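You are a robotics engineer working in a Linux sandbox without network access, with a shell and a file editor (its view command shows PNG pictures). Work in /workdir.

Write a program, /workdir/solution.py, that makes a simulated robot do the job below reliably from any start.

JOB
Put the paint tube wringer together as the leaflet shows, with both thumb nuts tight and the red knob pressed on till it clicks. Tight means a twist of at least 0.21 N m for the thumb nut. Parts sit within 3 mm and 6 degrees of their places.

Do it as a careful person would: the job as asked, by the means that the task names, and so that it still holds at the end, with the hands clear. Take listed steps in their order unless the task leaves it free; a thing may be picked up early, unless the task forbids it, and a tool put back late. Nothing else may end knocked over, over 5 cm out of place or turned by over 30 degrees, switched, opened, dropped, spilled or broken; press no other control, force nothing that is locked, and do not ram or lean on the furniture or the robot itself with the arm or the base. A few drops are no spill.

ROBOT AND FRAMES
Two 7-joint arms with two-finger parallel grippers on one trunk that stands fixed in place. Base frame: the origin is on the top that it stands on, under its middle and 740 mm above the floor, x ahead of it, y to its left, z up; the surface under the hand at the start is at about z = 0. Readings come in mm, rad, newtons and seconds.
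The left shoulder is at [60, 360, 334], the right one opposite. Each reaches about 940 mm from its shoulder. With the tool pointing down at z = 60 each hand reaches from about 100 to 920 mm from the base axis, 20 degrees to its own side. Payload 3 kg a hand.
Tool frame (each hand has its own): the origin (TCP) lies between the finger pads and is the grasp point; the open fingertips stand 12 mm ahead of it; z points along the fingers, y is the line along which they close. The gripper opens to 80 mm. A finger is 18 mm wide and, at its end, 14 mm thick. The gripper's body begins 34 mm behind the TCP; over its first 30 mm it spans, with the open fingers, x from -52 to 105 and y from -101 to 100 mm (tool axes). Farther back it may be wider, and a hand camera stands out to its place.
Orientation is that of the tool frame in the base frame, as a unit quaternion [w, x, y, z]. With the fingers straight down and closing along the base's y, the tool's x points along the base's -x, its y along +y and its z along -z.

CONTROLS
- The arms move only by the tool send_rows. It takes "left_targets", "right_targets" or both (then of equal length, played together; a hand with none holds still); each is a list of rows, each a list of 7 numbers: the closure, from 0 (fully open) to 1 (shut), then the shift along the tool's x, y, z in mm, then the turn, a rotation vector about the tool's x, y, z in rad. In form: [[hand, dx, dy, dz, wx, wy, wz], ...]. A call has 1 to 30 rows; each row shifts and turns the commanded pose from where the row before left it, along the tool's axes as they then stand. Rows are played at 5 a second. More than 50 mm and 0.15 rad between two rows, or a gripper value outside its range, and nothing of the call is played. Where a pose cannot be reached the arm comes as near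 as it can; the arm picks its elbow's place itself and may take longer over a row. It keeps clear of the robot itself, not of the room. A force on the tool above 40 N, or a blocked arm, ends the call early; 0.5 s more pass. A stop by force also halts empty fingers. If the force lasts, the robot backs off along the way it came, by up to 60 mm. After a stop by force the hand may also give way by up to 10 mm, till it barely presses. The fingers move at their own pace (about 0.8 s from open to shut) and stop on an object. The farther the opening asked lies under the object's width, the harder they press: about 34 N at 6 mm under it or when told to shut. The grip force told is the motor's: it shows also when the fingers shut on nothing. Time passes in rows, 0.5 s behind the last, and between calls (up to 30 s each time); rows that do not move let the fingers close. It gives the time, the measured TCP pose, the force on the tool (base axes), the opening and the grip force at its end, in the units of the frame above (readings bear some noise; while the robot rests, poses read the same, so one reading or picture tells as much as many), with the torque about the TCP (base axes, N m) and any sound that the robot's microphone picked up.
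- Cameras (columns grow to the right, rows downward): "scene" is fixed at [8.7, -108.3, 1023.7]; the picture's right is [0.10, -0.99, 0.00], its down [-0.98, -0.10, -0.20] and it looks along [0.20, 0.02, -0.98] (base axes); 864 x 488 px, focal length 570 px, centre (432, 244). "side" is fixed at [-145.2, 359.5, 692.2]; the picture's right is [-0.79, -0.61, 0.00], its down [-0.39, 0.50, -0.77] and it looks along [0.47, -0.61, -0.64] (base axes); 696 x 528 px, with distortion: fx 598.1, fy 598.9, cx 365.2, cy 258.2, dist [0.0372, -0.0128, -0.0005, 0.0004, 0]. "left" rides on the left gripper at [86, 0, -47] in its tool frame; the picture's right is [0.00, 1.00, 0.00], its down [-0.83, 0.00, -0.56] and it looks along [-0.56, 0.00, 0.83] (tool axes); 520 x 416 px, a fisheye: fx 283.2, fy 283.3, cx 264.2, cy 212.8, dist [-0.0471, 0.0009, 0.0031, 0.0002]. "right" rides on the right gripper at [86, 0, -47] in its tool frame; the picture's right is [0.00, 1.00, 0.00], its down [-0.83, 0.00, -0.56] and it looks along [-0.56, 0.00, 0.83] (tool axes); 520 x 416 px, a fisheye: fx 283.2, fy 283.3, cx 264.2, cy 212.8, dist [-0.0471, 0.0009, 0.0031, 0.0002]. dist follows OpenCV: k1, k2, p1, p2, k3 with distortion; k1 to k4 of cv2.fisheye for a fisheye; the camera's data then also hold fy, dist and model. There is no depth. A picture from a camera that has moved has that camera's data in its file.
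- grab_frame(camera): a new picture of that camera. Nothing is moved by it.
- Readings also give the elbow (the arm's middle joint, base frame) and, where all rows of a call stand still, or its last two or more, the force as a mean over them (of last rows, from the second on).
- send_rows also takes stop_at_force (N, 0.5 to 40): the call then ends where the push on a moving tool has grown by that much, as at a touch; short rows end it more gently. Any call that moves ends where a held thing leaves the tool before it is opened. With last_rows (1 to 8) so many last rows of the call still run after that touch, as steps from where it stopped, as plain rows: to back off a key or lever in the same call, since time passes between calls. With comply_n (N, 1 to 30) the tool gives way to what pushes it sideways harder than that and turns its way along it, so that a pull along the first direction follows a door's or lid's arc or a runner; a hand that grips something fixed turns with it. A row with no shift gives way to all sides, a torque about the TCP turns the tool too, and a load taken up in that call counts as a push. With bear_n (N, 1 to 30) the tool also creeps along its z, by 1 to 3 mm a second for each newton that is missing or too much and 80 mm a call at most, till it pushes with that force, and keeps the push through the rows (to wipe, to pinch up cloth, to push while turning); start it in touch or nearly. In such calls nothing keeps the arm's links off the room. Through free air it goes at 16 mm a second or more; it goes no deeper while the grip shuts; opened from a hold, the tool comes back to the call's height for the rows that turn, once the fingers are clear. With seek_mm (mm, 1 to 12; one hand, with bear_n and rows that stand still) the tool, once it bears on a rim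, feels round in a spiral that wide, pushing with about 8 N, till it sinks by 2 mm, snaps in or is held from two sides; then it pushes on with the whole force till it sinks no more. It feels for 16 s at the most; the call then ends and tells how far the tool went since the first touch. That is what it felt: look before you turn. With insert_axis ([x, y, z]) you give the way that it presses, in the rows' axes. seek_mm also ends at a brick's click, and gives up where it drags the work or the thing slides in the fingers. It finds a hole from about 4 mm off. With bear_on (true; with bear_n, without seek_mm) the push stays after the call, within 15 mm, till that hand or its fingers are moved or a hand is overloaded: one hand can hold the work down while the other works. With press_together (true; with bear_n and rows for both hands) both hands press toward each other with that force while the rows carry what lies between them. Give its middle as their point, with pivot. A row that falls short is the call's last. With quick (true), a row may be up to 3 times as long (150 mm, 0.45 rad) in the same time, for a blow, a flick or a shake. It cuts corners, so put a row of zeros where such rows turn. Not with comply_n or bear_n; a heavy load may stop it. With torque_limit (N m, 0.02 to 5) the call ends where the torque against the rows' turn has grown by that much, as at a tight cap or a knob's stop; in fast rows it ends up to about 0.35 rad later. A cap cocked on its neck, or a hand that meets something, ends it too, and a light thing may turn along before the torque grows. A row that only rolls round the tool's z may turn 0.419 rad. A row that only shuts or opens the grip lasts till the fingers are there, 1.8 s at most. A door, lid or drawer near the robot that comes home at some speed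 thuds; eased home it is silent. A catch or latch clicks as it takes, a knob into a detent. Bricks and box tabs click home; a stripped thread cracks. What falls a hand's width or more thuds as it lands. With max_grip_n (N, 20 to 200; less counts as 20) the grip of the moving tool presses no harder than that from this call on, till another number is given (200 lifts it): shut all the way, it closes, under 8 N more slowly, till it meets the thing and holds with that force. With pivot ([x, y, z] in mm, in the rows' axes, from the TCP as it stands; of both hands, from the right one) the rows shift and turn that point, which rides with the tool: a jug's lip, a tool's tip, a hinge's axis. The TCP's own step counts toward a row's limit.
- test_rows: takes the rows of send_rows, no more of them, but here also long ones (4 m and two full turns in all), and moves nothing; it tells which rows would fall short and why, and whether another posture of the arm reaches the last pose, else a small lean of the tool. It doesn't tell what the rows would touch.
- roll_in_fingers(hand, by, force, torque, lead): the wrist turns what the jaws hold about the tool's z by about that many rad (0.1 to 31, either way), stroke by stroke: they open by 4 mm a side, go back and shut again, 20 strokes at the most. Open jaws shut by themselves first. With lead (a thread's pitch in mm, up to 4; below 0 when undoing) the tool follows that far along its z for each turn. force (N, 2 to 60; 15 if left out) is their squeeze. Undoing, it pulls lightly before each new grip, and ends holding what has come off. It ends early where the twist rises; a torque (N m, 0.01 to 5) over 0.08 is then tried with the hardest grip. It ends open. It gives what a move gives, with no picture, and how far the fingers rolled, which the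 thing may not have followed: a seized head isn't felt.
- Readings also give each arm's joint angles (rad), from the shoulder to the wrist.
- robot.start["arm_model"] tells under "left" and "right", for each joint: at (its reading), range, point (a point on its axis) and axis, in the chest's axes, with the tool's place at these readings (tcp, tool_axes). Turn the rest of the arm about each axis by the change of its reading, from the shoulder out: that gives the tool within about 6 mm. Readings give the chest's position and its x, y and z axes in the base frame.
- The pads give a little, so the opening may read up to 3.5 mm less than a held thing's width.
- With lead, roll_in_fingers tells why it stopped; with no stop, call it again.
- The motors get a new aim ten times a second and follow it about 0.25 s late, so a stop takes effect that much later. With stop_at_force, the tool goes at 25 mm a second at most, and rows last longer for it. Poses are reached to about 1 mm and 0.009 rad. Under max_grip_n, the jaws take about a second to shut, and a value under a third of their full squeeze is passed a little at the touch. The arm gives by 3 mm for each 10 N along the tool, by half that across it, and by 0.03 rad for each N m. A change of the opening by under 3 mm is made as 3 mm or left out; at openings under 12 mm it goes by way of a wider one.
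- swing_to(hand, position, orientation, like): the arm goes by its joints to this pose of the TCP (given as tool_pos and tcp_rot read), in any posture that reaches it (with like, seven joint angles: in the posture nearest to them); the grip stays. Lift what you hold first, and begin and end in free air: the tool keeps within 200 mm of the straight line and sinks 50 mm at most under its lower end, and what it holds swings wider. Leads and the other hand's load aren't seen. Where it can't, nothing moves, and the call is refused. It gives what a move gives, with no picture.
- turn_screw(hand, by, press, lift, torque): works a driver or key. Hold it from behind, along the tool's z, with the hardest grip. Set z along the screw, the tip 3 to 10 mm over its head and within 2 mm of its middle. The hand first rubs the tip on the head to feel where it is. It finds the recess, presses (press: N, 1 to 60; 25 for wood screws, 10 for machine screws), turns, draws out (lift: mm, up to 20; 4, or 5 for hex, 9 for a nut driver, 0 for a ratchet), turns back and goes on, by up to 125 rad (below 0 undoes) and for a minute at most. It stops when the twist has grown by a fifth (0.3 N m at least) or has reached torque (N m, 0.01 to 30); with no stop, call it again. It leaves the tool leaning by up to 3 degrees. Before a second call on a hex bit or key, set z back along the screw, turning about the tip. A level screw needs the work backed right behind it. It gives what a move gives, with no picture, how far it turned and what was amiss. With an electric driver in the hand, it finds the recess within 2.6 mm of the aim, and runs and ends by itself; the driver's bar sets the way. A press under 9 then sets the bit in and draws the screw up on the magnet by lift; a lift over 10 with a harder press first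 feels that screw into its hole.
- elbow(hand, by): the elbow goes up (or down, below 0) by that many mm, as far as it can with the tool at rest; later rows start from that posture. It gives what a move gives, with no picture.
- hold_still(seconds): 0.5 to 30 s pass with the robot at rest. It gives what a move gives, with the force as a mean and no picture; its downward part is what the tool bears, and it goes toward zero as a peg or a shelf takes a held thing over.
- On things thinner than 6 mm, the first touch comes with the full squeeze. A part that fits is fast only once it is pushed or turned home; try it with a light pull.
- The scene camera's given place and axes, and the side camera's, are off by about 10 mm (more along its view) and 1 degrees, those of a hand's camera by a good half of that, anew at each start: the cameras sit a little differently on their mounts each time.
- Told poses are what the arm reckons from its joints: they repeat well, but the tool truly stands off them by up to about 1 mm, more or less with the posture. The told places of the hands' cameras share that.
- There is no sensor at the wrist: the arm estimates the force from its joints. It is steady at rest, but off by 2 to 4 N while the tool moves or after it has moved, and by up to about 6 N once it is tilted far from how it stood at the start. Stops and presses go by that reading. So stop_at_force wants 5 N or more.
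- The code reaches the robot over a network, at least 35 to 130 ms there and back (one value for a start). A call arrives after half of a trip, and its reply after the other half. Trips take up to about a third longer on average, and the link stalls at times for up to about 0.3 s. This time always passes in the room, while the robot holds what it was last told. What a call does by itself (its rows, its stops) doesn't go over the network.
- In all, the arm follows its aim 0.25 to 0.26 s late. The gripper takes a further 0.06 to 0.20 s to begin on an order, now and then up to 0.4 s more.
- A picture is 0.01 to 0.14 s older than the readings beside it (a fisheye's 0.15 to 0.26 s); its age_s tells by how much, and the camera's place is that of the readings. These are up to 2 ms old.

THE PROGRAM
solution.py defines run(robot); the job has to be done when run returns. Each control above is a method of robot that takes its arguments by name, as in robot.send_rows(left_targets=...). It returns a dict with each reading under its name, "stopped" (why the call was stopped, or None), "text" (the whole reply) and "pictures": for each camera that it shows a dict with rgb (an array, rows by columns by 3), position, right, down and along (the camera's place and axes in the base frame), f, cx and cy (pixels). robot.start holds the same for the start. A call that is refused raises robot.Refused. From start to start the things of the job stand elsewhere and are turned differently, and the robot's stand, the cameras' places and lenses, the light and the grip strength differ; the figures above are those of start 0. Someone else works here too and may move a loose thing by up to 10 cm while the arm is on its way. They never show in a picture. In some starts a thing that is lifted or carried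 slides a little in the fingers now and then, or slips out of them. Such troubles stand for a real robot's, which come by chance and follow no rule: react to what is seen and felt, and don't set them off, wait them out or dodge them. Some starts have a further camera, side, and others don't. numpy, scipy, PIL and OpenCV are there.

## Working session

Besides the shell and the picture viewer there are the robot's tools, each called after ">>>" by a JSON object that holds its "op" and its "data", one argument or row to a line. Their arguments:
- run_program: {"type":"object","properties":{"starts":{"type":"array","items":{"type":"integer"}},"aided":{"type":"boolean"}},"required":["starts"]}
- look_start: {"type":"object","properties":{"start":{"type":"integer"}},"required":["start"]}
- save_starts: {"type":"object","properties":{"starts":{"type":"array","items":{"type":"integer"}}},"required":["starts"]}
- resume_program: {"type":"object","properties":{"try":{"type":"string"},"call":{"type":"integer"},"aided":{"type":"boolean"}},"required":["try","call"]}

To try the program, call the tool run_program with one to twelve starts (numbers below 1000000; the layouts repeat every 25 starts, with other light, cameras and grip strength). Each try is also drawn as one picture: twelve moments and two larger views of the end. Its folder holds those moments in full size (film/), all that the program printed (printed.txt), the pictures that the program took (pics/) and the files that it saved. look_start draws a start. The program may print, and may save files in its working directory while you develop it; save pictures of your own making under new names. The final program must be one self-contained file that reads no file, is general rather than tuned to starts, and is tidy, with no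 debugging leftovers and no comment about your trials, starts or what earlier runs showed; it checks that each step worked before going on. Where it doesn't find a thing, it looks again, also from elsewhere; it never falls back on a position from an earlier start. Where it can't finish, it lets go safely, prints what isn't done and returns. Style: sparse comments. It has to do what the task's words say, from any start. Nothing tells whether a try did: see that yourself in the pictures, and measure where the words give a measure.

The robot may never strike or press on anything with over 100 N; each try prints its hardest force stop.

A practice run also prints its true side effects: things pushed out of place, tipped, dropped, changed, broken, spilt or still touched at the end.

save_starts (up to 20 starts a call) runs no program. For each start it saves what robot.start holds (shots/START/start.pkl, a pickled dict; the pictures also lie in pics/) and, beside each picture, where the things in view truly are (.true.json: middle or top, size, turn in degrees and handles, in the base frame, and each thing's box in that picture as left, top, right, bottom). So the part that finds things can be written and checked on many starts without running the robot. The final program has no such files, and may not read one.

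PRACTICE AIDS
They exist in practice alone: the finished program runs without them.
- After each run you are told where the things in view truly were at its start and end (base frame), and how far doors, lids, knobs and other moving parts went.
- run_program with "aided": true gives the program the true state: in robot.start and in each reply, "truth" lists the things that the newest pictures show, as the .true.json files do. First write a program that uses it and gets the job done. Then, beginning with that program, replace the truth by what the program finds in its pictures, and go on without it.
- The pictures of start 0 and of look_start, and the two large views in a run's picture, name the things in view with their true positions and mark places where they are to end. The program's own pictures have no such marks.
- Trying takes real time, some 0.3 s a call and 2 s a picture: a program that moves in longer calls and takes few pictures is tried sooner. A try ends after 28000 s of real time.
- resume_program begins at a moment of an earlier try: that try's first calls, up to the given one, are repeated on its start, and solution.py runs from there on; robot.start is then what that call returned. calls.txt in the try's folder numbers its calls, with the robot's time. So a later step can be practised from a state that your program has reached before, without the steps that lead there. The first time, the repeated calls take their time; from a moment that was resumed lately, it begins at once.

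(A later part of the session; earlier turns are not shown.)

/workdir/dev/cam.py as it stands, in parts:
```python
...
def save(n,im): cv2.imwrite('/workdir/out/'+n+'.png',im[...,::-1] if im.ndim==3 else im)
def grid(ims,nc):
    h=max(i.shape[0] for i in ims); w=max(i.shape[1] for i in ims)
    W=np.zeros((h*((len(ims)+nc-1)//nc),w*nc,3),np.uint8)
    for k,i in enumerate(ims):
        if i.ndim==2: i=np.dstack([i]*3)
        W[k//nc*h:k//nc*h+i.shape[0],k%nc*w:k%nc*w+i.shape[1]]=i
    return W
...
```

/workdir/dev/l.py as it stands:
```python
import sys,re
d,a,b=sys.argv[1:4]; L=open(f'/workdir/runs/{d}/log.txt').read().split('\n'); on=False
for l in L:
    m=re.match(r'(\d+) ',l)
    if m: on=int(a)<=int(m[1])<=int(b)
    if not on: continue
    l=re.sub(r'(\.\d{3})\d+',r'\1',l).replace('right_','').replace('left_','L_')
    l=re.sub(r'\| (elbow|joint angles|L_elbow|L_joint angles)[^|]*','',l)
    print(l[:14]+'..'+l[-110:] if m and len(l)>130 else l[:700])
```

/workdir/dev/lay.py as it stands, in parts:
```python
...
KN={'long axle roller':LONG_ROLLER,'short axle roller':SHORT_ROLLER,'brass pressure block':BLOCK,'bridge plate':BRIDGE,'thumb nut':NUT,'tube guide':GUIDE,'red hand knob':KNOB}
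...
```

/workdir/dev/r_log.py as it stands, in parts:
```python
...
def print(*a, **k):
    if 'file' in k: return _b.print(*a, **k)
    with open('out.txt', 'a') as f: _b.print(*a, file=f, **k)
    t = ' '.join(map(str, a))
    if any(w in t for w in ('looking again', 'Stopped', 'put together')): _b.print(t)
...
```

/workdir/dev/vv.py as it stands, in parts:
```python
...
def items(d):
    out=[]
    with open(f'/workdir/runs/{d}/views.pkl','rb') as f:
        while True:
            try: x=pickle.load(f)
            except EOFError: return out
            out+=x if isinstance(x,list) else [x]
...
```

```bash
cd /workdir; cut -c1-220 runs/029_start11/out.txt | tail -n +10 | head -40; echo; cut -c1-200 runs/029_start12/out.txt | tail -n +12
```

```text
brass block [(0.91, 210.0, -496.0)]
thumb nut [(0.91, 146.0, -780.0)]
thumb nut [(0.89, 145.0, -618.0)]
[step 0 call 44 cpu 42] hemmed red knob 14.4 []
hemmed tube guide inf 17.8
#10 tube guide right shift 17.8 at 134.6
  above: 0.87 [-0.52  0.42  0.09 -0.    0.   -0.  ]
#11   down: 0.76 [ 0.45  0.21  0.07 -0.   -0.   -0.  ]
R R R #12   in hand: 0.34/0.53 [6.  0.3 2.5] [ 0.1 17.3 -0.9]  put down [-0.6 -0.3 13.2] [ 425. -546.    0.]
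something lies under the tube guide; looking again
[recover call 69] R #13   in hand: 0.63/0.63 [ 6.1 -0.2  2.3] [ 0.3 17.1 -0.2]  put down [-0.2  0.3 -0.7] [ 325. -121.    0.]
#14   lies: 0.82 [ 4.33 -2.38 -0.11 -0.   -0.   -0.17]
#15 #16 #17 hemmed brass block 14.3 []
hemmed brass block 13.8 []
#18 long roller right direct 7.9 at 224.0
  above: 0.78 [-0.11 -0.33 -0.26  0.   -0.   -0.01]
#19   down: 0.63 [-0.24  0.72  0.97  0.   -0.    0.  ]
#20   in hand: 0.61/0.65 [ 0.1  0.  -0.2] [0.1 0.4 0.5]  frame: 0.81 [ 0.5 -0.4  0.5]
#21   in hand: 0.58/0.59 [ 0.1 -0.1 -0.2] [0.1 0.5 0.6]  frame: 0.77 [ 0.7 -0.4  0.5]
  in: False [ 0.   0.1 -0.2] [ 0.5 -0.5  0.2]
#22   seated: 0.17 1 [ 0.1 -1.5 23.8] 10.9
#23 #24 #25   seated: 0.26 4 [ 0.2  1.3 18.9] 6.9
the long roller does not sit in its place; looking again
[recover call 158] #26 #27 #28 long roller [(0.49, 474.0, -294.0), (0.47, 16.0, -1021.0), (0.44, 473.0, -288.0)]
#29 #30 #31   examined [0.15, 0.19]
#32 #33 #34 #35 #36 #37 long roller [(0.46, 526.0, -491.0), (0.46, 39.0, -273.0), (0.45, 452.0, -188.0)]
#38 #39 #40 #41 #42 #43 long roller [(0.43, 41.0, -272.0), (0.42, 41.0, -272.0), (0.41, 37.0, -446.0)]
no long roller is in sight; looking again
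[recover call 231] #44 #45 #46 long roller [(0.5, 475.0, -296.0), (0.49, -52.0, -50.0), (0.49, 456.0, -204.0)]
  [no way] True   [no way] True   [no way] True   [no way] True   [no way] True   [no way] True #47   [no way] True   [no way] True   [no way] True #48 #49   examined [0.32, 0.25]
#50 #51 #52   examined [0.15, 0.21]
#53 #54 #55 #56 #57 #58 long roller [(0.5, 476.0, -295.0), (0.46, 457.0, -206.0), (0.41, 30.0, -269.0)]
#59 #60 #61 #62 #63 #64 long roller [(0.45, 40.0, -435.0), (0.34, 30.0, -278.0), (0.14, 293.0, -409.0)]
no long roller is in sight; looking again
[recover call 313] #65 #66 #67 long roller [(0.55, -73.0, -46.0), (0.48, 12.0, -1021.0), (0.48, 474.0, -292.0)]
  [no way] True #68   [no way] True   [no way] True   [no way] True #69 #70   examined [0.36, 0.24]
  [no way] True #71 #72 #73   examined [0.15, 0.18]
#74 #75 #76   examined [0.24, 0.1]
#77 #78 #79 #80 #81 #82 long roller [(0.45, 499.0, -378.0), (0.42, 42.0, -273.0), (0.37, 48.0, -274.0)]
#83 #84 #85 #86 #87 #88 long roller [(0.48, 26.0, -445.0), (0.4, 46.0, -439.0), (0.4, 42.0, -271.0)]

thumb nut [(0.92, 216.0, -649.0)]
[step 0 call 48 cpu 51] hemmed tube guide 13.0 []
hemmed brass block 19.6 []
#10 long roller right direct 9.3 at 134.6
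  above: 0.74 [-0.54 -0.29 -0.09 -0.    0.   -0.  ]
#11   down: 0.76 [0.27 0.35 0.87 0.   0.   0.  ]
R #12   in hand: 0.74/0.75 [ 0.5 -0.7 -0.1] [-0.   0.3 -0.4]  frame: 0.70 [-0.1 -0.8  0.8]
#13   in hand: 0.76/0.76 [ 0.6 -0.7 -0.3] [-0.   0.3 -0.4]  frame: 0.70 [-0.4 -0.5  1.1]
  in: False [0.4 0.6 0.5] [-2.9  3.6  1.2]
#14   seated: 0.77 1 [-0.8  0.2  2. ] 2.5
[step 1 call 92 cpu 85] #15 short roller right direct 4.3 at 187.5
  above: 0.76 [ 0.12  0.09 -0.05 -0.   -0.    0.  ]
#16   down: 0.70 [-0.06 -0.04  1.2   0.    0.    0.  ]
#17   in hand: 0.69/0.71 [ 0.1 -0.9  0.2] [-0.   0.6 -0. ]  frame: 0.71 [-1.8 -1.   0.5]
#18   in hand: 0.69/0.70 [ 0.1 -1.   0.1] [ 0.   0.7 -0. ]  frame: 0.76 [-2.1 -1.   0.8]
  in: False [0.5 0.4 0.1] [0.4 4.5 6.9]
#19   seated: 0.77 1 [-1.6 -0.6  1.3] 0.5
[step 2 call 130 cpu 89] #20 brass block right direct 5.4 at 241.4
  above: 0.91 [ 0.41  2.38  0.03  0.   -0.   -0.02]
#21   down: 0.90 [-0.18 -0.24  0.93  0.   -0.   -0.01]
the brass block slipped out of the fingers; looking again
[recover call 149] #22 #23 #24 brass block [(0.81, 156.0, -613.0), (0.79, 156.0, -613.0), (0.74, 164.0, -609.0)]
#25 #26 #27   examined [0.8, 0.61, 0.61, 0.59]
#28 brass block right direct 5.5 at 329.1
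  above: 0.91 [ 0.62  0.5   0.01  0.   -0.    0.  ]
#29   down: 0.92 [ 0.05 -0.09  0.73  0.01 -0.01 -0.01]
#30   in hand: 0.83/0.86 [-0.3 -0.4  0.1] [ 0.3 -0.8 -0.3]  frame: 0.66 [-1.   0.2  0.4]
#31   in hand: 0.89/0.92 [-0.5 -0.4  0. ] [ 0.6 -1.1 -0.4]  frame: 0.67 [-1.2  0.2  0.7]
  in: False [-0.   0.3  0.1] [-1.6 -2.3  2.2]
#32   seated: 0.94 1 [-0.5  0.2  1. ] 1.6
[step 3 call 220 cpu 109] #33 #34 #35 #36 left camera fitted, share 0.68 0 [-0.623  0.586  7.257  0.003  0.004  0.006] [ 311.5 -349.7    0.3] 0.39
#37 brass block left shift 19.6 at 423.6
  above: 0.87 [ 1.25 -1.7   0.06 -0.    0.    0.01]
#38   down: 0.61 [ 0.17  0.04  0.6  -0.   -0.    0.01]
#39   in hand: 0.93/0.94 [ 0.4  0.9 -0.1] [ 0.2  2.7 -0.1]  put down [0.2 0.3 0. ] [400. -98.   0.]
#40   lies: 0.88 [-2.48 -1.3   0.09  0.    0.    0.12]
#41 brass block right direct 4.8 at 472.7
  above: 0.89 [-1.78 -0.38  0.02 -0.    0.    0.02]
#42   down: 0.97 [-0.36 -0.09  0.64 -0.   -0.01 -0.01]
#43   in hand: 0.88/0.88 [-0.3 -0.2 -0. ] [ 0.2 -0.  -0. ]  frame: 0.68 [-0.6 -0.3  0.3]
#44   in hand: 0.88/0.91 [-0.5 -0.2  0.1] [0.1 0.  0.1]  frame: 0.66 [-0.8 -0.3  0.4]
  in: False [-0.6 -0.3  0.5] [-1.4 -1.4  1. ]
#45   seated: 0.81 1 [-0.3 -1.5  0.7] 5.1
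#46 #47 #48   seated: 0.82 4 [ 0.2 -0.8 -0.1] 1.7
[step 4 call 328 cpu 122] #49 bridge plate right shift 14.3 at 545.4
  above: 0.94 [ 1.31 -1.57  0.22  0.   -0.    0.  ]
#50   down: 0.96 [-0.36  0.87  0.78 -0.   -0.    0.  ]
#51   in hand: 0.96/0.96 [ 0.3 -0.8  0.2] [-0.  -0.   0.3]  put down [ 0.6 -0.1 -0.2] [ 325. -548.    0.]
#52   lies: 0.97 [ 0.66 -0.54  0.17  0.   -0.   -0.  ]
#53 bridge plate right direct 6.8 at 585.3
  above: 0.93 [-1.17  0.66  0.05  0.    0.   -0.  ]
#54   down: 0.96 [ 0.14 -0.15  0.25  0.    0.   -0.  ]
#55   in hand: 0.89/0.89 [ 0.1 -0.6  0.4] [0.3 0.2 0. ]  frame: 0.81 [-0.7 -1.4 -0.2]
#56   in hand: 0.88/0.89 [ 0.1 -0.4  0.3] [0.5 0.2 0. ]  frame: 0.78 [-0.6 -1.4 -0.1]
  in: False [-0.2 -0.2  0.2] [-0.9 -2.  12.8]
#57   seated: 0.80 1 [-1.  -1.5  0.6] 0.3
[step 5 call 398 cpu 129] #58 thumb nut right direct 7.5 at 638.7
  above: 0.81 [-1.3  -0.1  -0.02 -0.   -0.    0.  ]
#59   down: 0.81 [ 0.08 -0.23  0.96 -0.   -0.   -0.  ]
#60   in hand: 0.56/0.57 [-0.4 -0.2  0.5] [-0.  -0.5  0. ]  frame: 0.63 [-0.9 -0.9  0.7]
#61   in hand: 0.57/0.57 [-0.6 -0.2  0.7] [ 0.1 -0.6  0. ]  frame: 0.69 [-1.1 -1.1  0.2]
  touch: [-0.3 -0.2 10.6] [-0.8  0.   0.6]
  seek: [-0.1  0.2  6.3] stopped in row 10 (right hand): it sank and bears again, or is held from two sides; the commanded pose is now the measured one
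  roll: {'by': 31, 'lead': 1.0, 'torque': 0.25} 119.0 8.762 None
  roll: {'by': 31, 'lead': 1.0, 'torque': 0.25} 118.1 9.442 None
  roll: {'by': 31, 'lead': 1.0, 'torque': 0.25} 118.2 15.359 None
  roll: {'by': 31, 'lead': 1.0, 'torque': 0.25} 117.1 7.732 None
  roll: {'by': 31, 'lead': 1.0, 'torque': 0.25} 116.6 0.279 the twist at the wrist rose to the torque asked for
  roll: {'by': 31, 'lead': 1.0, 'torque': 0.25} 114.0 6.144 the twist at the wrist rose to the torque asked for
  roll: {'by': 1.2, 'force': 60, 'torque': 0.42} 114.2 0.14 the twist at the wrist rose to the torque asked for
#62   seated: 0.68 1 [-0.3 -0.6  0.8] 0.5
[step 6 call 446 cpu 132] #63 thumb nut right direct 7.9 at 1063.0
  above: 0.89 [ 0.77  0.1  -0.02 -0.   -0.    0.  ]
#64   down: 0.66 [-0.74 -0.16  0.09 -0.    0.01 -0.  ]
#65   in hand: 0.66/0.67 [-0.9 -1.1 -0.5] [ 0.1 -0.8 -0. ]  frame: 0.66 [-0.1  0.1  1.2]
#66   in hand: 0.68/0.68 [-1.4 -1.  -0.3] [ 0.4 -1.5  0. ]  frame: 0.66 [-0.   0.1  1.4]
  touch: [-0.3  0.1  4.8] [-1.2 -0.9  4. ]
  roll: {'by': 31, 'lead': 1.0, 'torque': 0.25} 118.1 16.406 None
  roll: {'by': 31, 'lead': 1.0, 'torque': 0.25} 115.5 15.708 None
  roll: {'by': 31, 'lead': 1.0, 'torque': 0.25} 114.9 5.445 the twist at the wrist rose to the torque asked for
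  roll: {'by': 1.2, 'force': 60, 'torque': 0.42} 115.5 1.204 None
  roll: {'by': 1.2, 'force': 60, 'torque': 0.33} 115.7 0.017 the twist at the wrist rose to the torque asked for
#67   seated: 0.82 1 [-0.3 -0.2  0.4] 0.2
[step 7 call 489 cpu 134] #68 tube guide right shift 13.0 at 1305.0
  above: 0.89 [ 0.29 -0.77  0.14  0.   -0.   -0.  ]
#69   down: 0.68 [-0.42  0.33  0.58  0.   -0.    0.  ]
#70   in hand: 0.80/0.80 [-0.  -0.7  0.7] [-0.2 -0.1 -0.2]  put down [ 1.1  1.2 -0.2] [ 375. -523.    0.]
#71   lies: 0.92 [ 0.84 -1.51  0.11 -0.   -0.    0.  ]
#72 tube guide right direct 10.6 at 1345.8
  above: 0.89 [-0.36 -1.6   0.06 -0.   -0.   -0.  ]
#73   down: 0.87 [ 0.13  0.44 -0.13 -0.    0.01  0.  ]
  the right arm found no way
  the right arm found no way
  the right arm found no way
the right arm found no way; looking again
[recover call 540] #74   in hand: 0.84/0.85 [-0.5  0.1 -0.2] [ 0.  -0.2  0. ]  put down [0.3 0.1 0.1] [ 375. -523.    0.]
#75   lies: 0.90 [-0.38 -0.49  0.06 -0.    0.    0.01]
#76 #77 #78 #79 tube guide right direct 10.6 at 1397.7
  above: 0.89 [-1.4  -0.73  0.07 -0.    0.    0.  ]
#80   down: 0.88 [-0.11  0.46  0.2  -0.    0.   -0.  ]
R R #81   in hand: 0.67/0.75 [ 0.3 -0.1  0.2] [-0.2 -0.2  0.9]  frame: 0.00 [0. 0. 0.]
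#82   frame: 0.97 [-0.9  0.8 -0.5]
  in: True [ 0.2 -0.2  2.7] [ 0.3 -0.2  0.1]
  in: True [0.5 0.3 3.2] [-0.4  0.   1.4]
  seek: [-0.7  0.1  1.2] : [[1.0, 0.0, 0.0], [0.0, 1.0, -0.0001], [0.0, 0.0001, 1.0]]
#83   seated: 0.90 1 [-1.   1.3  0.8] 1.4
[step 8 call 600 cpu 144] #84 red knob right direct 4.1 at 1470.0
  above: 0.70 [-1.16  0.77 -0.    0.   -0.   -0.  ]
#85   down: 0.74 [0.18 0.19 1.   0.   0.   0.06]
#86   in hand: 0.73/0.76 [-0.1 -1.1  0.1] [-0.1  0.1  0.2]  frame: 0.91 [-0.9 -0.6 -0.1]
#87   in hand: 0.63/0.64 [-0.2 -1.5  0.1] [-0.3 -0.4  0.6]  frame: 0.00 [0. 0. 0.]
  touch: [ -0.3 -12.4   0.3] [ 1.  -1.8  0.5]
< snap @635>   press: [-0.9 -0.2  1.5] [ 1.1 -6.9  0.2] True heard: snap | stopped in row 10 (right hand): it sank and bears again, or is held from two sides; the commanded pose is now the measured on
#88   seated: 0.71 1 [-0.4 -1.   0. ] 0.8
The wringer is put together.
```

```bash
cd /workdir/dev; python3 l.py 029_start11 126 142 | cut -c1-330; cat > raw.py <<'E'
from vv import *
import sys
its=items(sys.argv[1]); ims=[]
for i in sys.argv[2:]:
    im=(255*(its[int(i)][0]['rgb']/255.)**.7).astype(np.uint8).copy(); cv2.putText(im,i,(5,20),0,.6,(255,255,0),2); ims.append(im)
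    print(i,its[int(i)][4]['call'],[(t['name'][:9],t['centre'],t['yaw'],t['tilt']) for t in its[int(i)][2] or [] if t['name'] in KN and (t['centre'][2]>30 or t['tilt']>3)])
cam.save('a',cam.grid(ims,min(len(ims),3)))
E
python3 raw.py 029_start11 21 22 23
```

```text
126 grab_frame {'camera': 'right'} 
    taken
127 send_rows ..0, 0.634, -5.524, 5.327, -0.002, -0.001, -0.006], [1.0, 0.0, 0.0, 0.0, 0.0, 0.0, 0.0]], 'stop_at_force': 8.0} 
    clock: 251.6 | tool_pos: [312.1, -393.7, 102.3] | tcp_rot: [-0.225, -0.634, 0.668, 0.318] | wrist_force: [0.7, -1.4, -1.4] | moment: [0.25, 0.01, -0.14] | gripper_width: 23.0 | finger_force: 28.9 | right joints allow a turn about the tool's z of: [3.665, -2.967]
128 hold_still {'seconds': 0.5} 
    clock: 252.7 | tool_pos: [312.1, -393.7, 102.3] | tcp_rot: [-0.225, -0.634, 0.668, 0.318] | wrist_force: [0.6, -1.4, -1.3] | mean force: [0.66, -1.41, -1.31] | moment: [0.26, 0.0, -0.13] | gripper_width: 23.0 | finger_force: 29.4 
129 grab_frame {'camera': 'right'} 
    taken
130 send_rows {'targets': [[1.0, 0.681, -0.273, -0.224, 0.005, -0.007, 0.000], [1.0, 0.0, 0.0, 0.0, 0.0, 0.0, 0.0]]} 
    clock: 254.4 | tool_pos: [313.4, -394.7, 102.1] | tcp_rot: [-0.218, -0.633, 0.67, 0.32] | wrist_force: [-0.2, -0.4, -1.5] | moment: [0.2, -0.15, -0.05] | gripper_width: 23.0 | finger_force: 29.2 | right joints allow a turn about the tool's z of: [3.665, -2.967]
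131 send_rows {'targets': [[1.0, -0.198, 0.782, 0.688, -0.001, 0.005, 0.001], [1.0, 0.0, 0.0, 0.0, 0.0, 0.0, 0.0]]} 
    clock: 255.3 | tool_pos: [311.9, -394.7, 102.2] | tcp_rot: [-0.224, -0.631, 0.671, 0.319] | wrist_force: [0.5, -1.6, -2.5] | moment: [0.13, 0.1, -0.08] | gripper_width: 23.0 | finger_force: 28.6 | right joints allow a turn about the tool's z of: [3.665, -2.967]
132 send_rows {'targets': [[1.0, -0.342, -0.347, -0.292, 0.004, -0.002, -0.006], [1.0, 0.0, 0.0, 0.0, 0.0, 0.0, 0.0]]} 
    clock: 256.4 | tool_pos: [312.8, -394.4, 102.9] | tcp_rot: [-0.222, -0.635, 0.669, 0.316] | wrist_force: [0.2, -1.5, -2.0] | moment: [0.15, -0.1, -0.1] | gripper_width: 23.0 | finger_force: 28.8 | right joints allow a turn about the tool's z of: [3.665, -2.967]
133 send_rows {'targets': [[1.0, 0.117, -0.205, 0.785, -0.002, -0.006, 0.001], [1.0, 0.0, 0.0, 0.0, 0.0, 0.0, 0.0]]} 
    clock: 257.3 | tool_pos: [311.5, -393.5, 101.5] | tcp_rot: [-0.217, -0.633, 0.67, 0.321] | wrist_force: [-0.2, -2.1, -0.8] | moment: [0.08, -0.19, -0.05] | gripper_width: 23.0 | finger_force: 28.5 | right joints allow a turn about the tool's z of: [3.665, -2.967]
134 send_rows {'targets': [[1.0, 0.720, -0.133, -1.242, -0.001, 0.008, 0.003], [1.0, 0.0, 0.0, 0.0, 0.0, 0.0, 0.0]]} 
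    clock: 258.4 | tool_pos: [312.5, -394.2, 102.2] | tcp_rot: [-0.22, -0.632, 0.672, 0.318] | wrist_force: [-0.5, -0.7, -1.4] | moment: [0.16, -0.16, -0.12] | gripper_width: 23.0 | finger_force: 28.8 | right joints allow a turn about the tool's z of: [3.665, -2.967]
135 send_rows .. -2.072, 2.062, 8.370e-17, 1.250e-17, -8.224e-18], [1.0, 0.0, 0.0, 0.0, 0.0, 0.0, 0.0]], 'stop_at_force': 14} 
    clock: 262.6 | tool_pos: [312.4, -394.4, 52.0] | tcp_rot: [-0.22, -0.633, 0.671, 0.317] | wrist_force: [0.5, -0.5, 0.2] | moment: [0.1, -0.21, 0.12] | gripper_width: 23.0 | finger_force: 29.2 | right joints allow a turn about the tool's z of: [3.665, -2.793]
136 send_rows {'targets': [[0.625, 0.0, 0.0, 0.0, 0.0, 0.0, 0.0]]} 
    clock: 263.6 | tool_pos: [312.7, -394.4, 51.8] | tcp_rot: [-0.22, -0.633, 0.671, 0.317] | wrist_force: [1.0, -0.3, 0.4] | mean force: [0.8, -0.35, 0.42] | moment: [0.04, -0.3, 0.11] | gripper_width: 30.2 | finger_force: 0.4 | right joints allow a turn about the tool's z of: [3.665, -2.793]
137 send_rows {'targets': [[0.625, 0.0, 0.0, 0.0, 0.0, 0.0, 0.0], [0.625, 0.0, 0.0, 0.0, 0.0, 0.0, 0.0]]} 
    clock: 264.6 | tool_pos: [312.6, -394.4, 51.8] | tcp_rot: [-0.22, -0.633, 0.671, 0.317] | wrist_force: [1.1, -0.6, 0.2] | mean force: [1.1, -0.46, 0.24] | moment: [0.04, -0.29, 0.09] | gripper_width: 30.2 | finger_force: 0.3 | right joints allow a turn about the tool's z of: [3.665, -2.793]
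138 send_rows .., -0.923, 5.933, -5.874, -0.000, -0.000, 0.000], [0.625, 0.0, 0.0, 0.0, 0.0, 0.0, 0.0]], 'stop_at_force': 15} 
    clock: 267.4 | tool_pos: [312.5, -394.3, 101.8] | tcp_rot: [-0.222, -0.631, 0.671, 0.319] | wrist_force: [0.8, -0.7, -3.3] | moment: [0.11, 0.06, 0.06] | gripper_width: 29.9 | finger_force: 0.7 | right joints allow a turn about the tool's z of: [3.665, -2.967]
139 send_rows ..25, -0.602, 5.718, -5.351, 0.004, 0.003, 0.004], [0.625, 0.0, 0.0, 0.0, 0.0, 0.0, 0.0]], 'stop_at_force': 15} 
    clock: 268.8 | tool_pos: [311.8, -394.5, 117.9] | tcp_rot: [-0.224, -0.631, 0.673, 0.314] | wrist_force: [-0.5, 0.2, -2.6] | moment: [0.08, 0.07, -0.01] | gripper_width: 29.5 | finger_force: 0.1 | right joints allow a turn about the tool's z of: [3.665, -2.967]
140 hold_still {'seconds': 0.5} 
    clock: 269.9 | tool_pos: [311.9, -394.5, 117.9] | tcp_rot: [-0.224, -0.631, 0.673, 0.314] | wrist_force: [-0.4, 0.2, -2.6] | mean force: [-0.47, 0.18, -2.6] | moment: [0.06, 0.08, 0.0] | gripper_width: 29.5 | finger_force: 0.1 
141 grab_frame {'camera': 'right'} 
    taken
142 swing_to orientation': [-0.263, -0.547, 0.742, 0.281], 'like': [1.587, -0.390, -1.813, 2.621, -0.318, 1.277, -1.121]} 
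    clock: 271.5 | tool_pos: [314.9, -395.1, 120.8] | tcp_rot: [-0.265, -0.546, 0.743, 0.282] | wrist_force: [-0.7, -1.2, -2.7] | moment: [0.13, -0.07, -0.08] | gripper_width: 29.5 | finger_force: 0.0 
21 129 [('long axle', [310.0, -409.0, 100.0], 180.0, 90), ('short axl', [166.0, -188.0, 24.0], 10.0, 90), ('red hand ', [382.0, -251.0, 29.0], 75.0, 90)]
22 141 [('long axle', [303.0, -409.0, 92.0], 15.0, 93), ('short axl', [166.0, -188.0, 24.0], 10.0, 90), ('red hand ', [382.0, -251.0, 29.0], 75.0, 90)]
23 148 [('long axle', [303.0, -409.0, 92.0], 15.0, 93), ('short axl', [166.0, -188.0, 24.0], 10.0, 90), ('red hand ', [382.0, -251.0, 29.0], 75.0, 90)]
```

View /workdir/out/a.png

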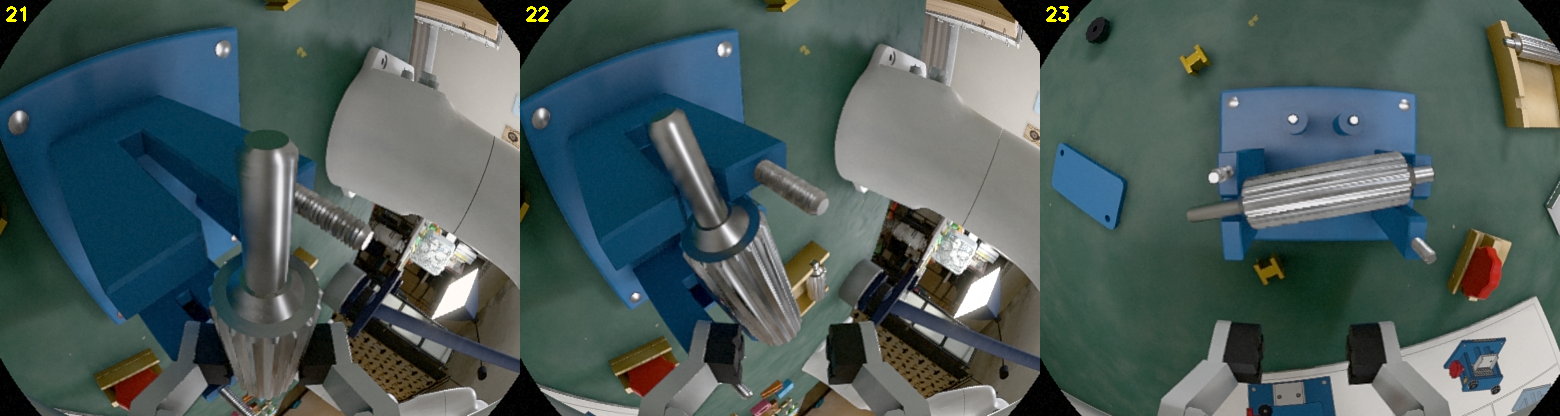

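```bash
cd /workdir; ls; wc -l src/*.py; cat dev/build.sh dev/res.sh; ls runs | tail -8
```

```text
dev
out
pics
runs
shots
solution.py
src
start0
   91 src/a_math.py
  134 src/b_kin.py
  198 src/c_room.py
  113 src/d_arm.py
  105 src/e_shapes.py
  143 src/f_kinds.py
  160 src/g_view.py
  122 src/g_wfind.py
  204 src/h_plan.py
  234 src/i_survey.py
  375 src/j_job.py
 1879 total
#!/bin/bash
# usage: build.sh [extra.py]  -> solution.py ; always writes dev/sol.py
cd /workdir; cat src/*.py > dev/sol.py; cat dev/sol.py $1 > solution.py
#!/bin/bash
# res.sh TRY STEP CALL | res.sh (fresh)
cd /workdir; if [ -n "$1" ]; then echo "$1 $2 $3" > dev/resume.txt; else rm -f dev/resume.txt; fi; dev/build.sh dev/r_log.py
027_start7
027_start8
027_start9
028_start0
028_start12
029_start1
029_start11
029_start12
```

```bash
cd /workdir; cat src/a_*.py src/b_*.py
```

```text
"""Puts the paint tube wringer together, guided by the hand cameras. Lengths are in mm."""
import contextlib
import copy
from itertools import product

import cv2
import numpy as np
from scipy.linalg import block_diag
from scipy.spatial.transform import Rotation

EX, EY, EZ = np.eye(3)
HAND_DOWN = np.diag([-1.0, 1.0, -1.0, 1.0])


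class Failed(Exception):
    """Something did not work out, and may be tried again."""


class Stuck(Exception):
    """The job cannot be finished."""


# ---------------------------------------------------------------- poses

def turn(axis, angle):
    x, y, z = axis / np.linalg.norm(axis)
    k = np.array([[0, -z, y], [z, 0, -x], [-y, x, 0]])
    angle = np.asarray(angle, float)[..., None, None]
    return np.eye(3) + np.sin(angle) * k + (1 - np.cos(angle)) * (k @ k)


def pose(position=(0, 0, 0), rotation=np.eye(3)):
    position = np.asarray(position, float)
    out = np.zeros(np.broadcast_shapes(position.shape[:-1], rotation.shape[:-2]) + (4, 4))
    out[..., :3, :3], out[..., :3, 3], out[..., 3, 3] = rotation, position, 1
    return out


def shift(x=0.0, y=0.0, z=0.0):
    return pose((x, y, z))


def spin(axis, degrees):
    return pose(rotation=turn(axis, np.radians(degrees)))


def inverse(t):
    return np.linalg.inv(t)


def rotate(rotation, vector):
    return np.einsum('...ij,...j->...i', rotation, vector)


def carry(t, points):
    return np.asarray(points, float) @ t[:3, :3].T + t[:3, 3]


def rotvec(rotation):
    return Rotation.from_matrix(rotation).as_rotvec()


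def nudge(step):
    return pose(step[..., :3], Rotation.from_rotvec(step[..., 3:]).as_matrix())


def between(a, b, fraction):
    w = rotvec(a[:3, :3].T @ b[:3, :3])
    return pose(a[:3, 3] + fraction * (b[:3, 3] - a[:3, 3]),
                a[:3, :3] @ Rotation.from_rotvec(fraction * w).as_matrix())


def apart(a, b):
    """Distance and angle in degrees between two poses."""
    return (np.linalg.norm(a[:3, 3] - b[:3, 3]),
            np.degrees(np.linalg.norm(rotvec(a[:3, :3].T @ b[:3, :3]))))


def sampled(waypoints, step):
    out = [waypoints[0]]
    for a, b in zip(waypoints, waypoints[1:]):
        distance, angle = apart(a, b)
        n = max(1, int(np.ceil(max(distance, 2 * angle) / step)))
        out += [between(a, b, (i + 1) / n) for i in range(n)]
    return np.array(out)


def heading(t):
    return np.degrees(np.arctan2(-t[0, 1], t[1, 1]))


# ---------------------------------------------------------------- kinematics

def angle_about(axis, a, b):
    return np.arctan2(np.cross(a, b) @ axis, (a * b).sum(-1) - (a @ axis) * (b @ axis))


def two_turns(outer, inner, a, b, branch):
    """Angles about two crossing axes that together take vector a to vector b."""
    c, normal = outer @ inner, np.cross(outer, inner)
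    u = (c * (a @ inner) - b @ outer) / (c * c - 1)
    v = (c * (b @ outer) - a @ inner) / (c * c - 1)
    w = branch * np.sqrt(((a * a).sum(-1) - u * u - v * v - 2 * u * v * c) / (normal @ normal))
    middle = u[:, None] * outer + v[:, None] * inner + w[:, None] * normal
    return angle_about(outer, middle, b), angle_about(inner, a, middle)


class Chain:
    """One arm's joints, and the balls that stand for its links."""

    def __init__(self, start, side):
        model = start['arm_model'][side]
        chest = pose(start['chest position'], np.array(start['chest axes']).T)
        self.rest = np.array(model['at'])
        self.low, self.high = np.array(model['range']).T
        self.points = carry(chest, model['point'])
        self.axes = np.array(model['axis']) @ chest[:3, :3].T
        self.axes /= np.linalg.norm(self.axes, axis=1)[:, None]
        self.tool = chest @ pose(model['tcp'], Rotation.from_matrix(np.array(model['tool_axes']).T).as_matrix())
        self.shoulder = self.points[1]
        self.foot = self.shoulder * [1, 1, 0]

        hand = 1 if side == 'right' else -1
        shoulder, elbow, wrist = self.points[[1, 3, 5]]
        across, bend, tilt = hand * self.axes[[1, 3, 5]]
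        upper = (self.points[2] - shoulder) / np.linalg.norm(self.points[2] - shoulder)
        fore = self.axes[4] * np.sign(self.axes[4] @ (wrist - elbow))
        balls = [(0, self.foot + (2.5, 6.5 * hand, z), 95) for z in (50, 72, 95, 118)]
        balls += [(1, shoulder - z * EZ - y * across, 58) for z, y in ((130, 0), (85, 30), (45, 55), (0, 72), (0, 25))]
        balls += [(2, shoulder + z * upper + y * across, 58)
                  for z, y in ((0, 72), (0, 25), (50, 55), (100, 25), (150, 0), (200, 0))]
        balls += [(3, shoulder + 255 * upper + 20 * bend, 66), (3, elbow + 55 * bend, 62), (4, elbow - 55 * bend, 62)]
        balls += [(5, wrist - z * fore + y * tilt, r) for z, y, r in (
            (330, -20, 66), (270, 0, 60), (215, 10, 58), (165, 50, 45), (115, 80, 38), (65, 85, 40), (0, 75, 54))]
        balls += [(6, wrist, 56)] + [(6, carry(self.tool, (0, 0, -z)), 56) for z in (165, 205, 245)]
        self.ball_link, self.ball_at, self.ball_radius = (np.array(column) for column in zip(*balls))
        self.trunk = np.flatnonzero(self.ball_link <= 2)
        self.upper = self.trunk[self.ball_link[self.trunk] > 0]
        self.far = np.flatnonzero(self.ball_link >= 5)[-7:]

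    def links(self, q):
        out = [np.broadcast_to(np.eye(4), q.shape[:-1] + (4, 4))]
        for i, (point, axis) in enumerate(zip(self.points, self.axes)):
            rotation = turn(axis, q[..., i] - self.rest[i])
            out.append(out[-1] @ pose(point - rotation @ point, rotation))
        return np.stack(out, -3)

    def forward(self, q):
        return self.links(q)[..., 7, :, :] @ self.tool

    def balls(self, links):
        links = links[..., self.ball_link, :, :]
        return rotate(links[..., :3, :3], self.ball_at) + links[..., :3, 3]

    def margin(self, q):
        return np.minimum(q - self.low, self.high - q).min(-1)

    def postures(self, target, spacing=0.06):
        """All joint sets that reach a tool pose, for a row of angles of the last joint."""
        last = np.arange(self.low[6], self.high[6], spacing)
        wrist_branch, shoulder_branch = np.repeat([[1, 1, -1, -1], [1, -1, 1, -1]], len(last), axis=1)
        d7 = np.tile(last, 4) - self.rest[6]
        (shoulder, elbow, wrist), axes = self.points[[1, 3, 5]], self.axes
        motion, unroll = target @ inverse(self.tool), turn(axes[6], -d7)
        outer = motion[:3, :3] @ unroll
        reach = shoulder - carry(motion, unroll @ (wrist - self.points[6]) + self.points[6])
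        fore, upper = wrist - elbow, shoulder - elbow
        bent = angle_about(axes[3], upper, fore)
        with np.errstate(invalid='ignore'):
            cosine = (fore @ fore + upper @ upper - (reach ** 2).sum(-1)) / (2 * np.sqrt((fore @ fore) * (upper @ upper)))
            d4 = np.sign(bent) * np.arccos(cosine) - bent
            unbend = turn(axes[3], -d4)
            d5, d6 = two_turns(axes[4], axes[5], rotate(outer.transpose(0, 2, 1), reach), unbend @ upper - fore, wrist_branch)
            inner = outer @ turn(axes[5], -d6) @ turn(axes[4], -d5) @ unbend
            d1, d2 = two_turns(axes[0], axes[1], np.tile(axes[2], (len(d7), 1)), inner @ axes[2], shoulder_branch)
            d3 = angle_about(axes[2], axes[3], turn(axes[1], -d2) @ turn(axes[0], -d1) @ inner @ axes[3])
            middle = (self.low + self.high) / 2
            q = np.stack([d1, d2, d3, d4, d5, d6, d7], -1) + self.rest
            q = (q - middle + np.pi) % (2 * np.pi) - np.pi + middle
            return q[self.margin(q) > 0]

    def approach(self, q, positions, rotation=None):
        """One step of least joint motion toward tool positions, and toward a rotation if one is given.
        A joint that meets its limit stays there."""
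        links = self.links(q)
        tool = links[:, 7] @ self.tool
        axes = rotate(links[:, 1:, :3, :3], self.axes)
        points = rotate(links[:, 1:, :3, :3], self.points) + links[:, 1:, :3, 3]
        jacobian, error = np.cross(axes, tool[:, None, :3, 3] - points) / 300, (positions - tool[:, :3, 3]) / 300
        if rotation is not None:
            jacobian = np.concatenate([jacobian, axes], -1)
            error = np.c_[error, rotvec(rotation @ tool[:, :3, :3].transpose(0, 2, 1))]
        step, free = np.zeros_like(q), np.ones_like(q)
        for _ in range(3):
            usable, left = jacobian * free[..., None], error - (step[:, None] @ jacobian)[:, 0]
            square = usable.transpose(0, 2, 1) @ usable + 1e-5 * np.eye(error.shape[1])
            wanted = q + step + rotate(usable, np.linalg.solve(square, left[..., None])[..., 0])
            step = np.clip(wanted, self.low, self.high) - q
            free *= (wanted > self.low) & (wanted < self.high)
            if free.all():
                break
        return q + step

    def follow(self, q, poses):
        """Joint sets along a row of tool poses, as the arm itself goes."""
        out = []
        for target in poses:
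            for _ in range(2):
                q = self.approach(q, target[:3, 3], target[:3, :3])
            out.append(q)
        return np.stack(out, 1)

    def arc(self, start, goal, height, bow):
        """Joint waypoints near the straight line in joint space that carry the tool along at about a height."""
        fractions = np.array([[0.15], [0.38], [0.62], [0.85]])
        q, ends = start + fractions * (goal - start), self.forward(np.array([start, goal]))[:, :3, 3]
        points = ends[0] + (1.2 * fractions - 0.1) * (ends[1] - ends[0])
        points[:, 2] = np.maximum(points[:, 2], height)
        outward = (points - self.foot) * [1, 1, 0]
        points += bow * np.sin(np.pi * fractions) * outward / np.linalg.norm(outward, axis=1)[:, None]
        for _ in range(8):
            q = np.clip(q + np.clip(self.approach(q, points) - q, -0.2, 0.2), self.low + 0.04, self.high - 0.04)
        return [*q, goal]
```

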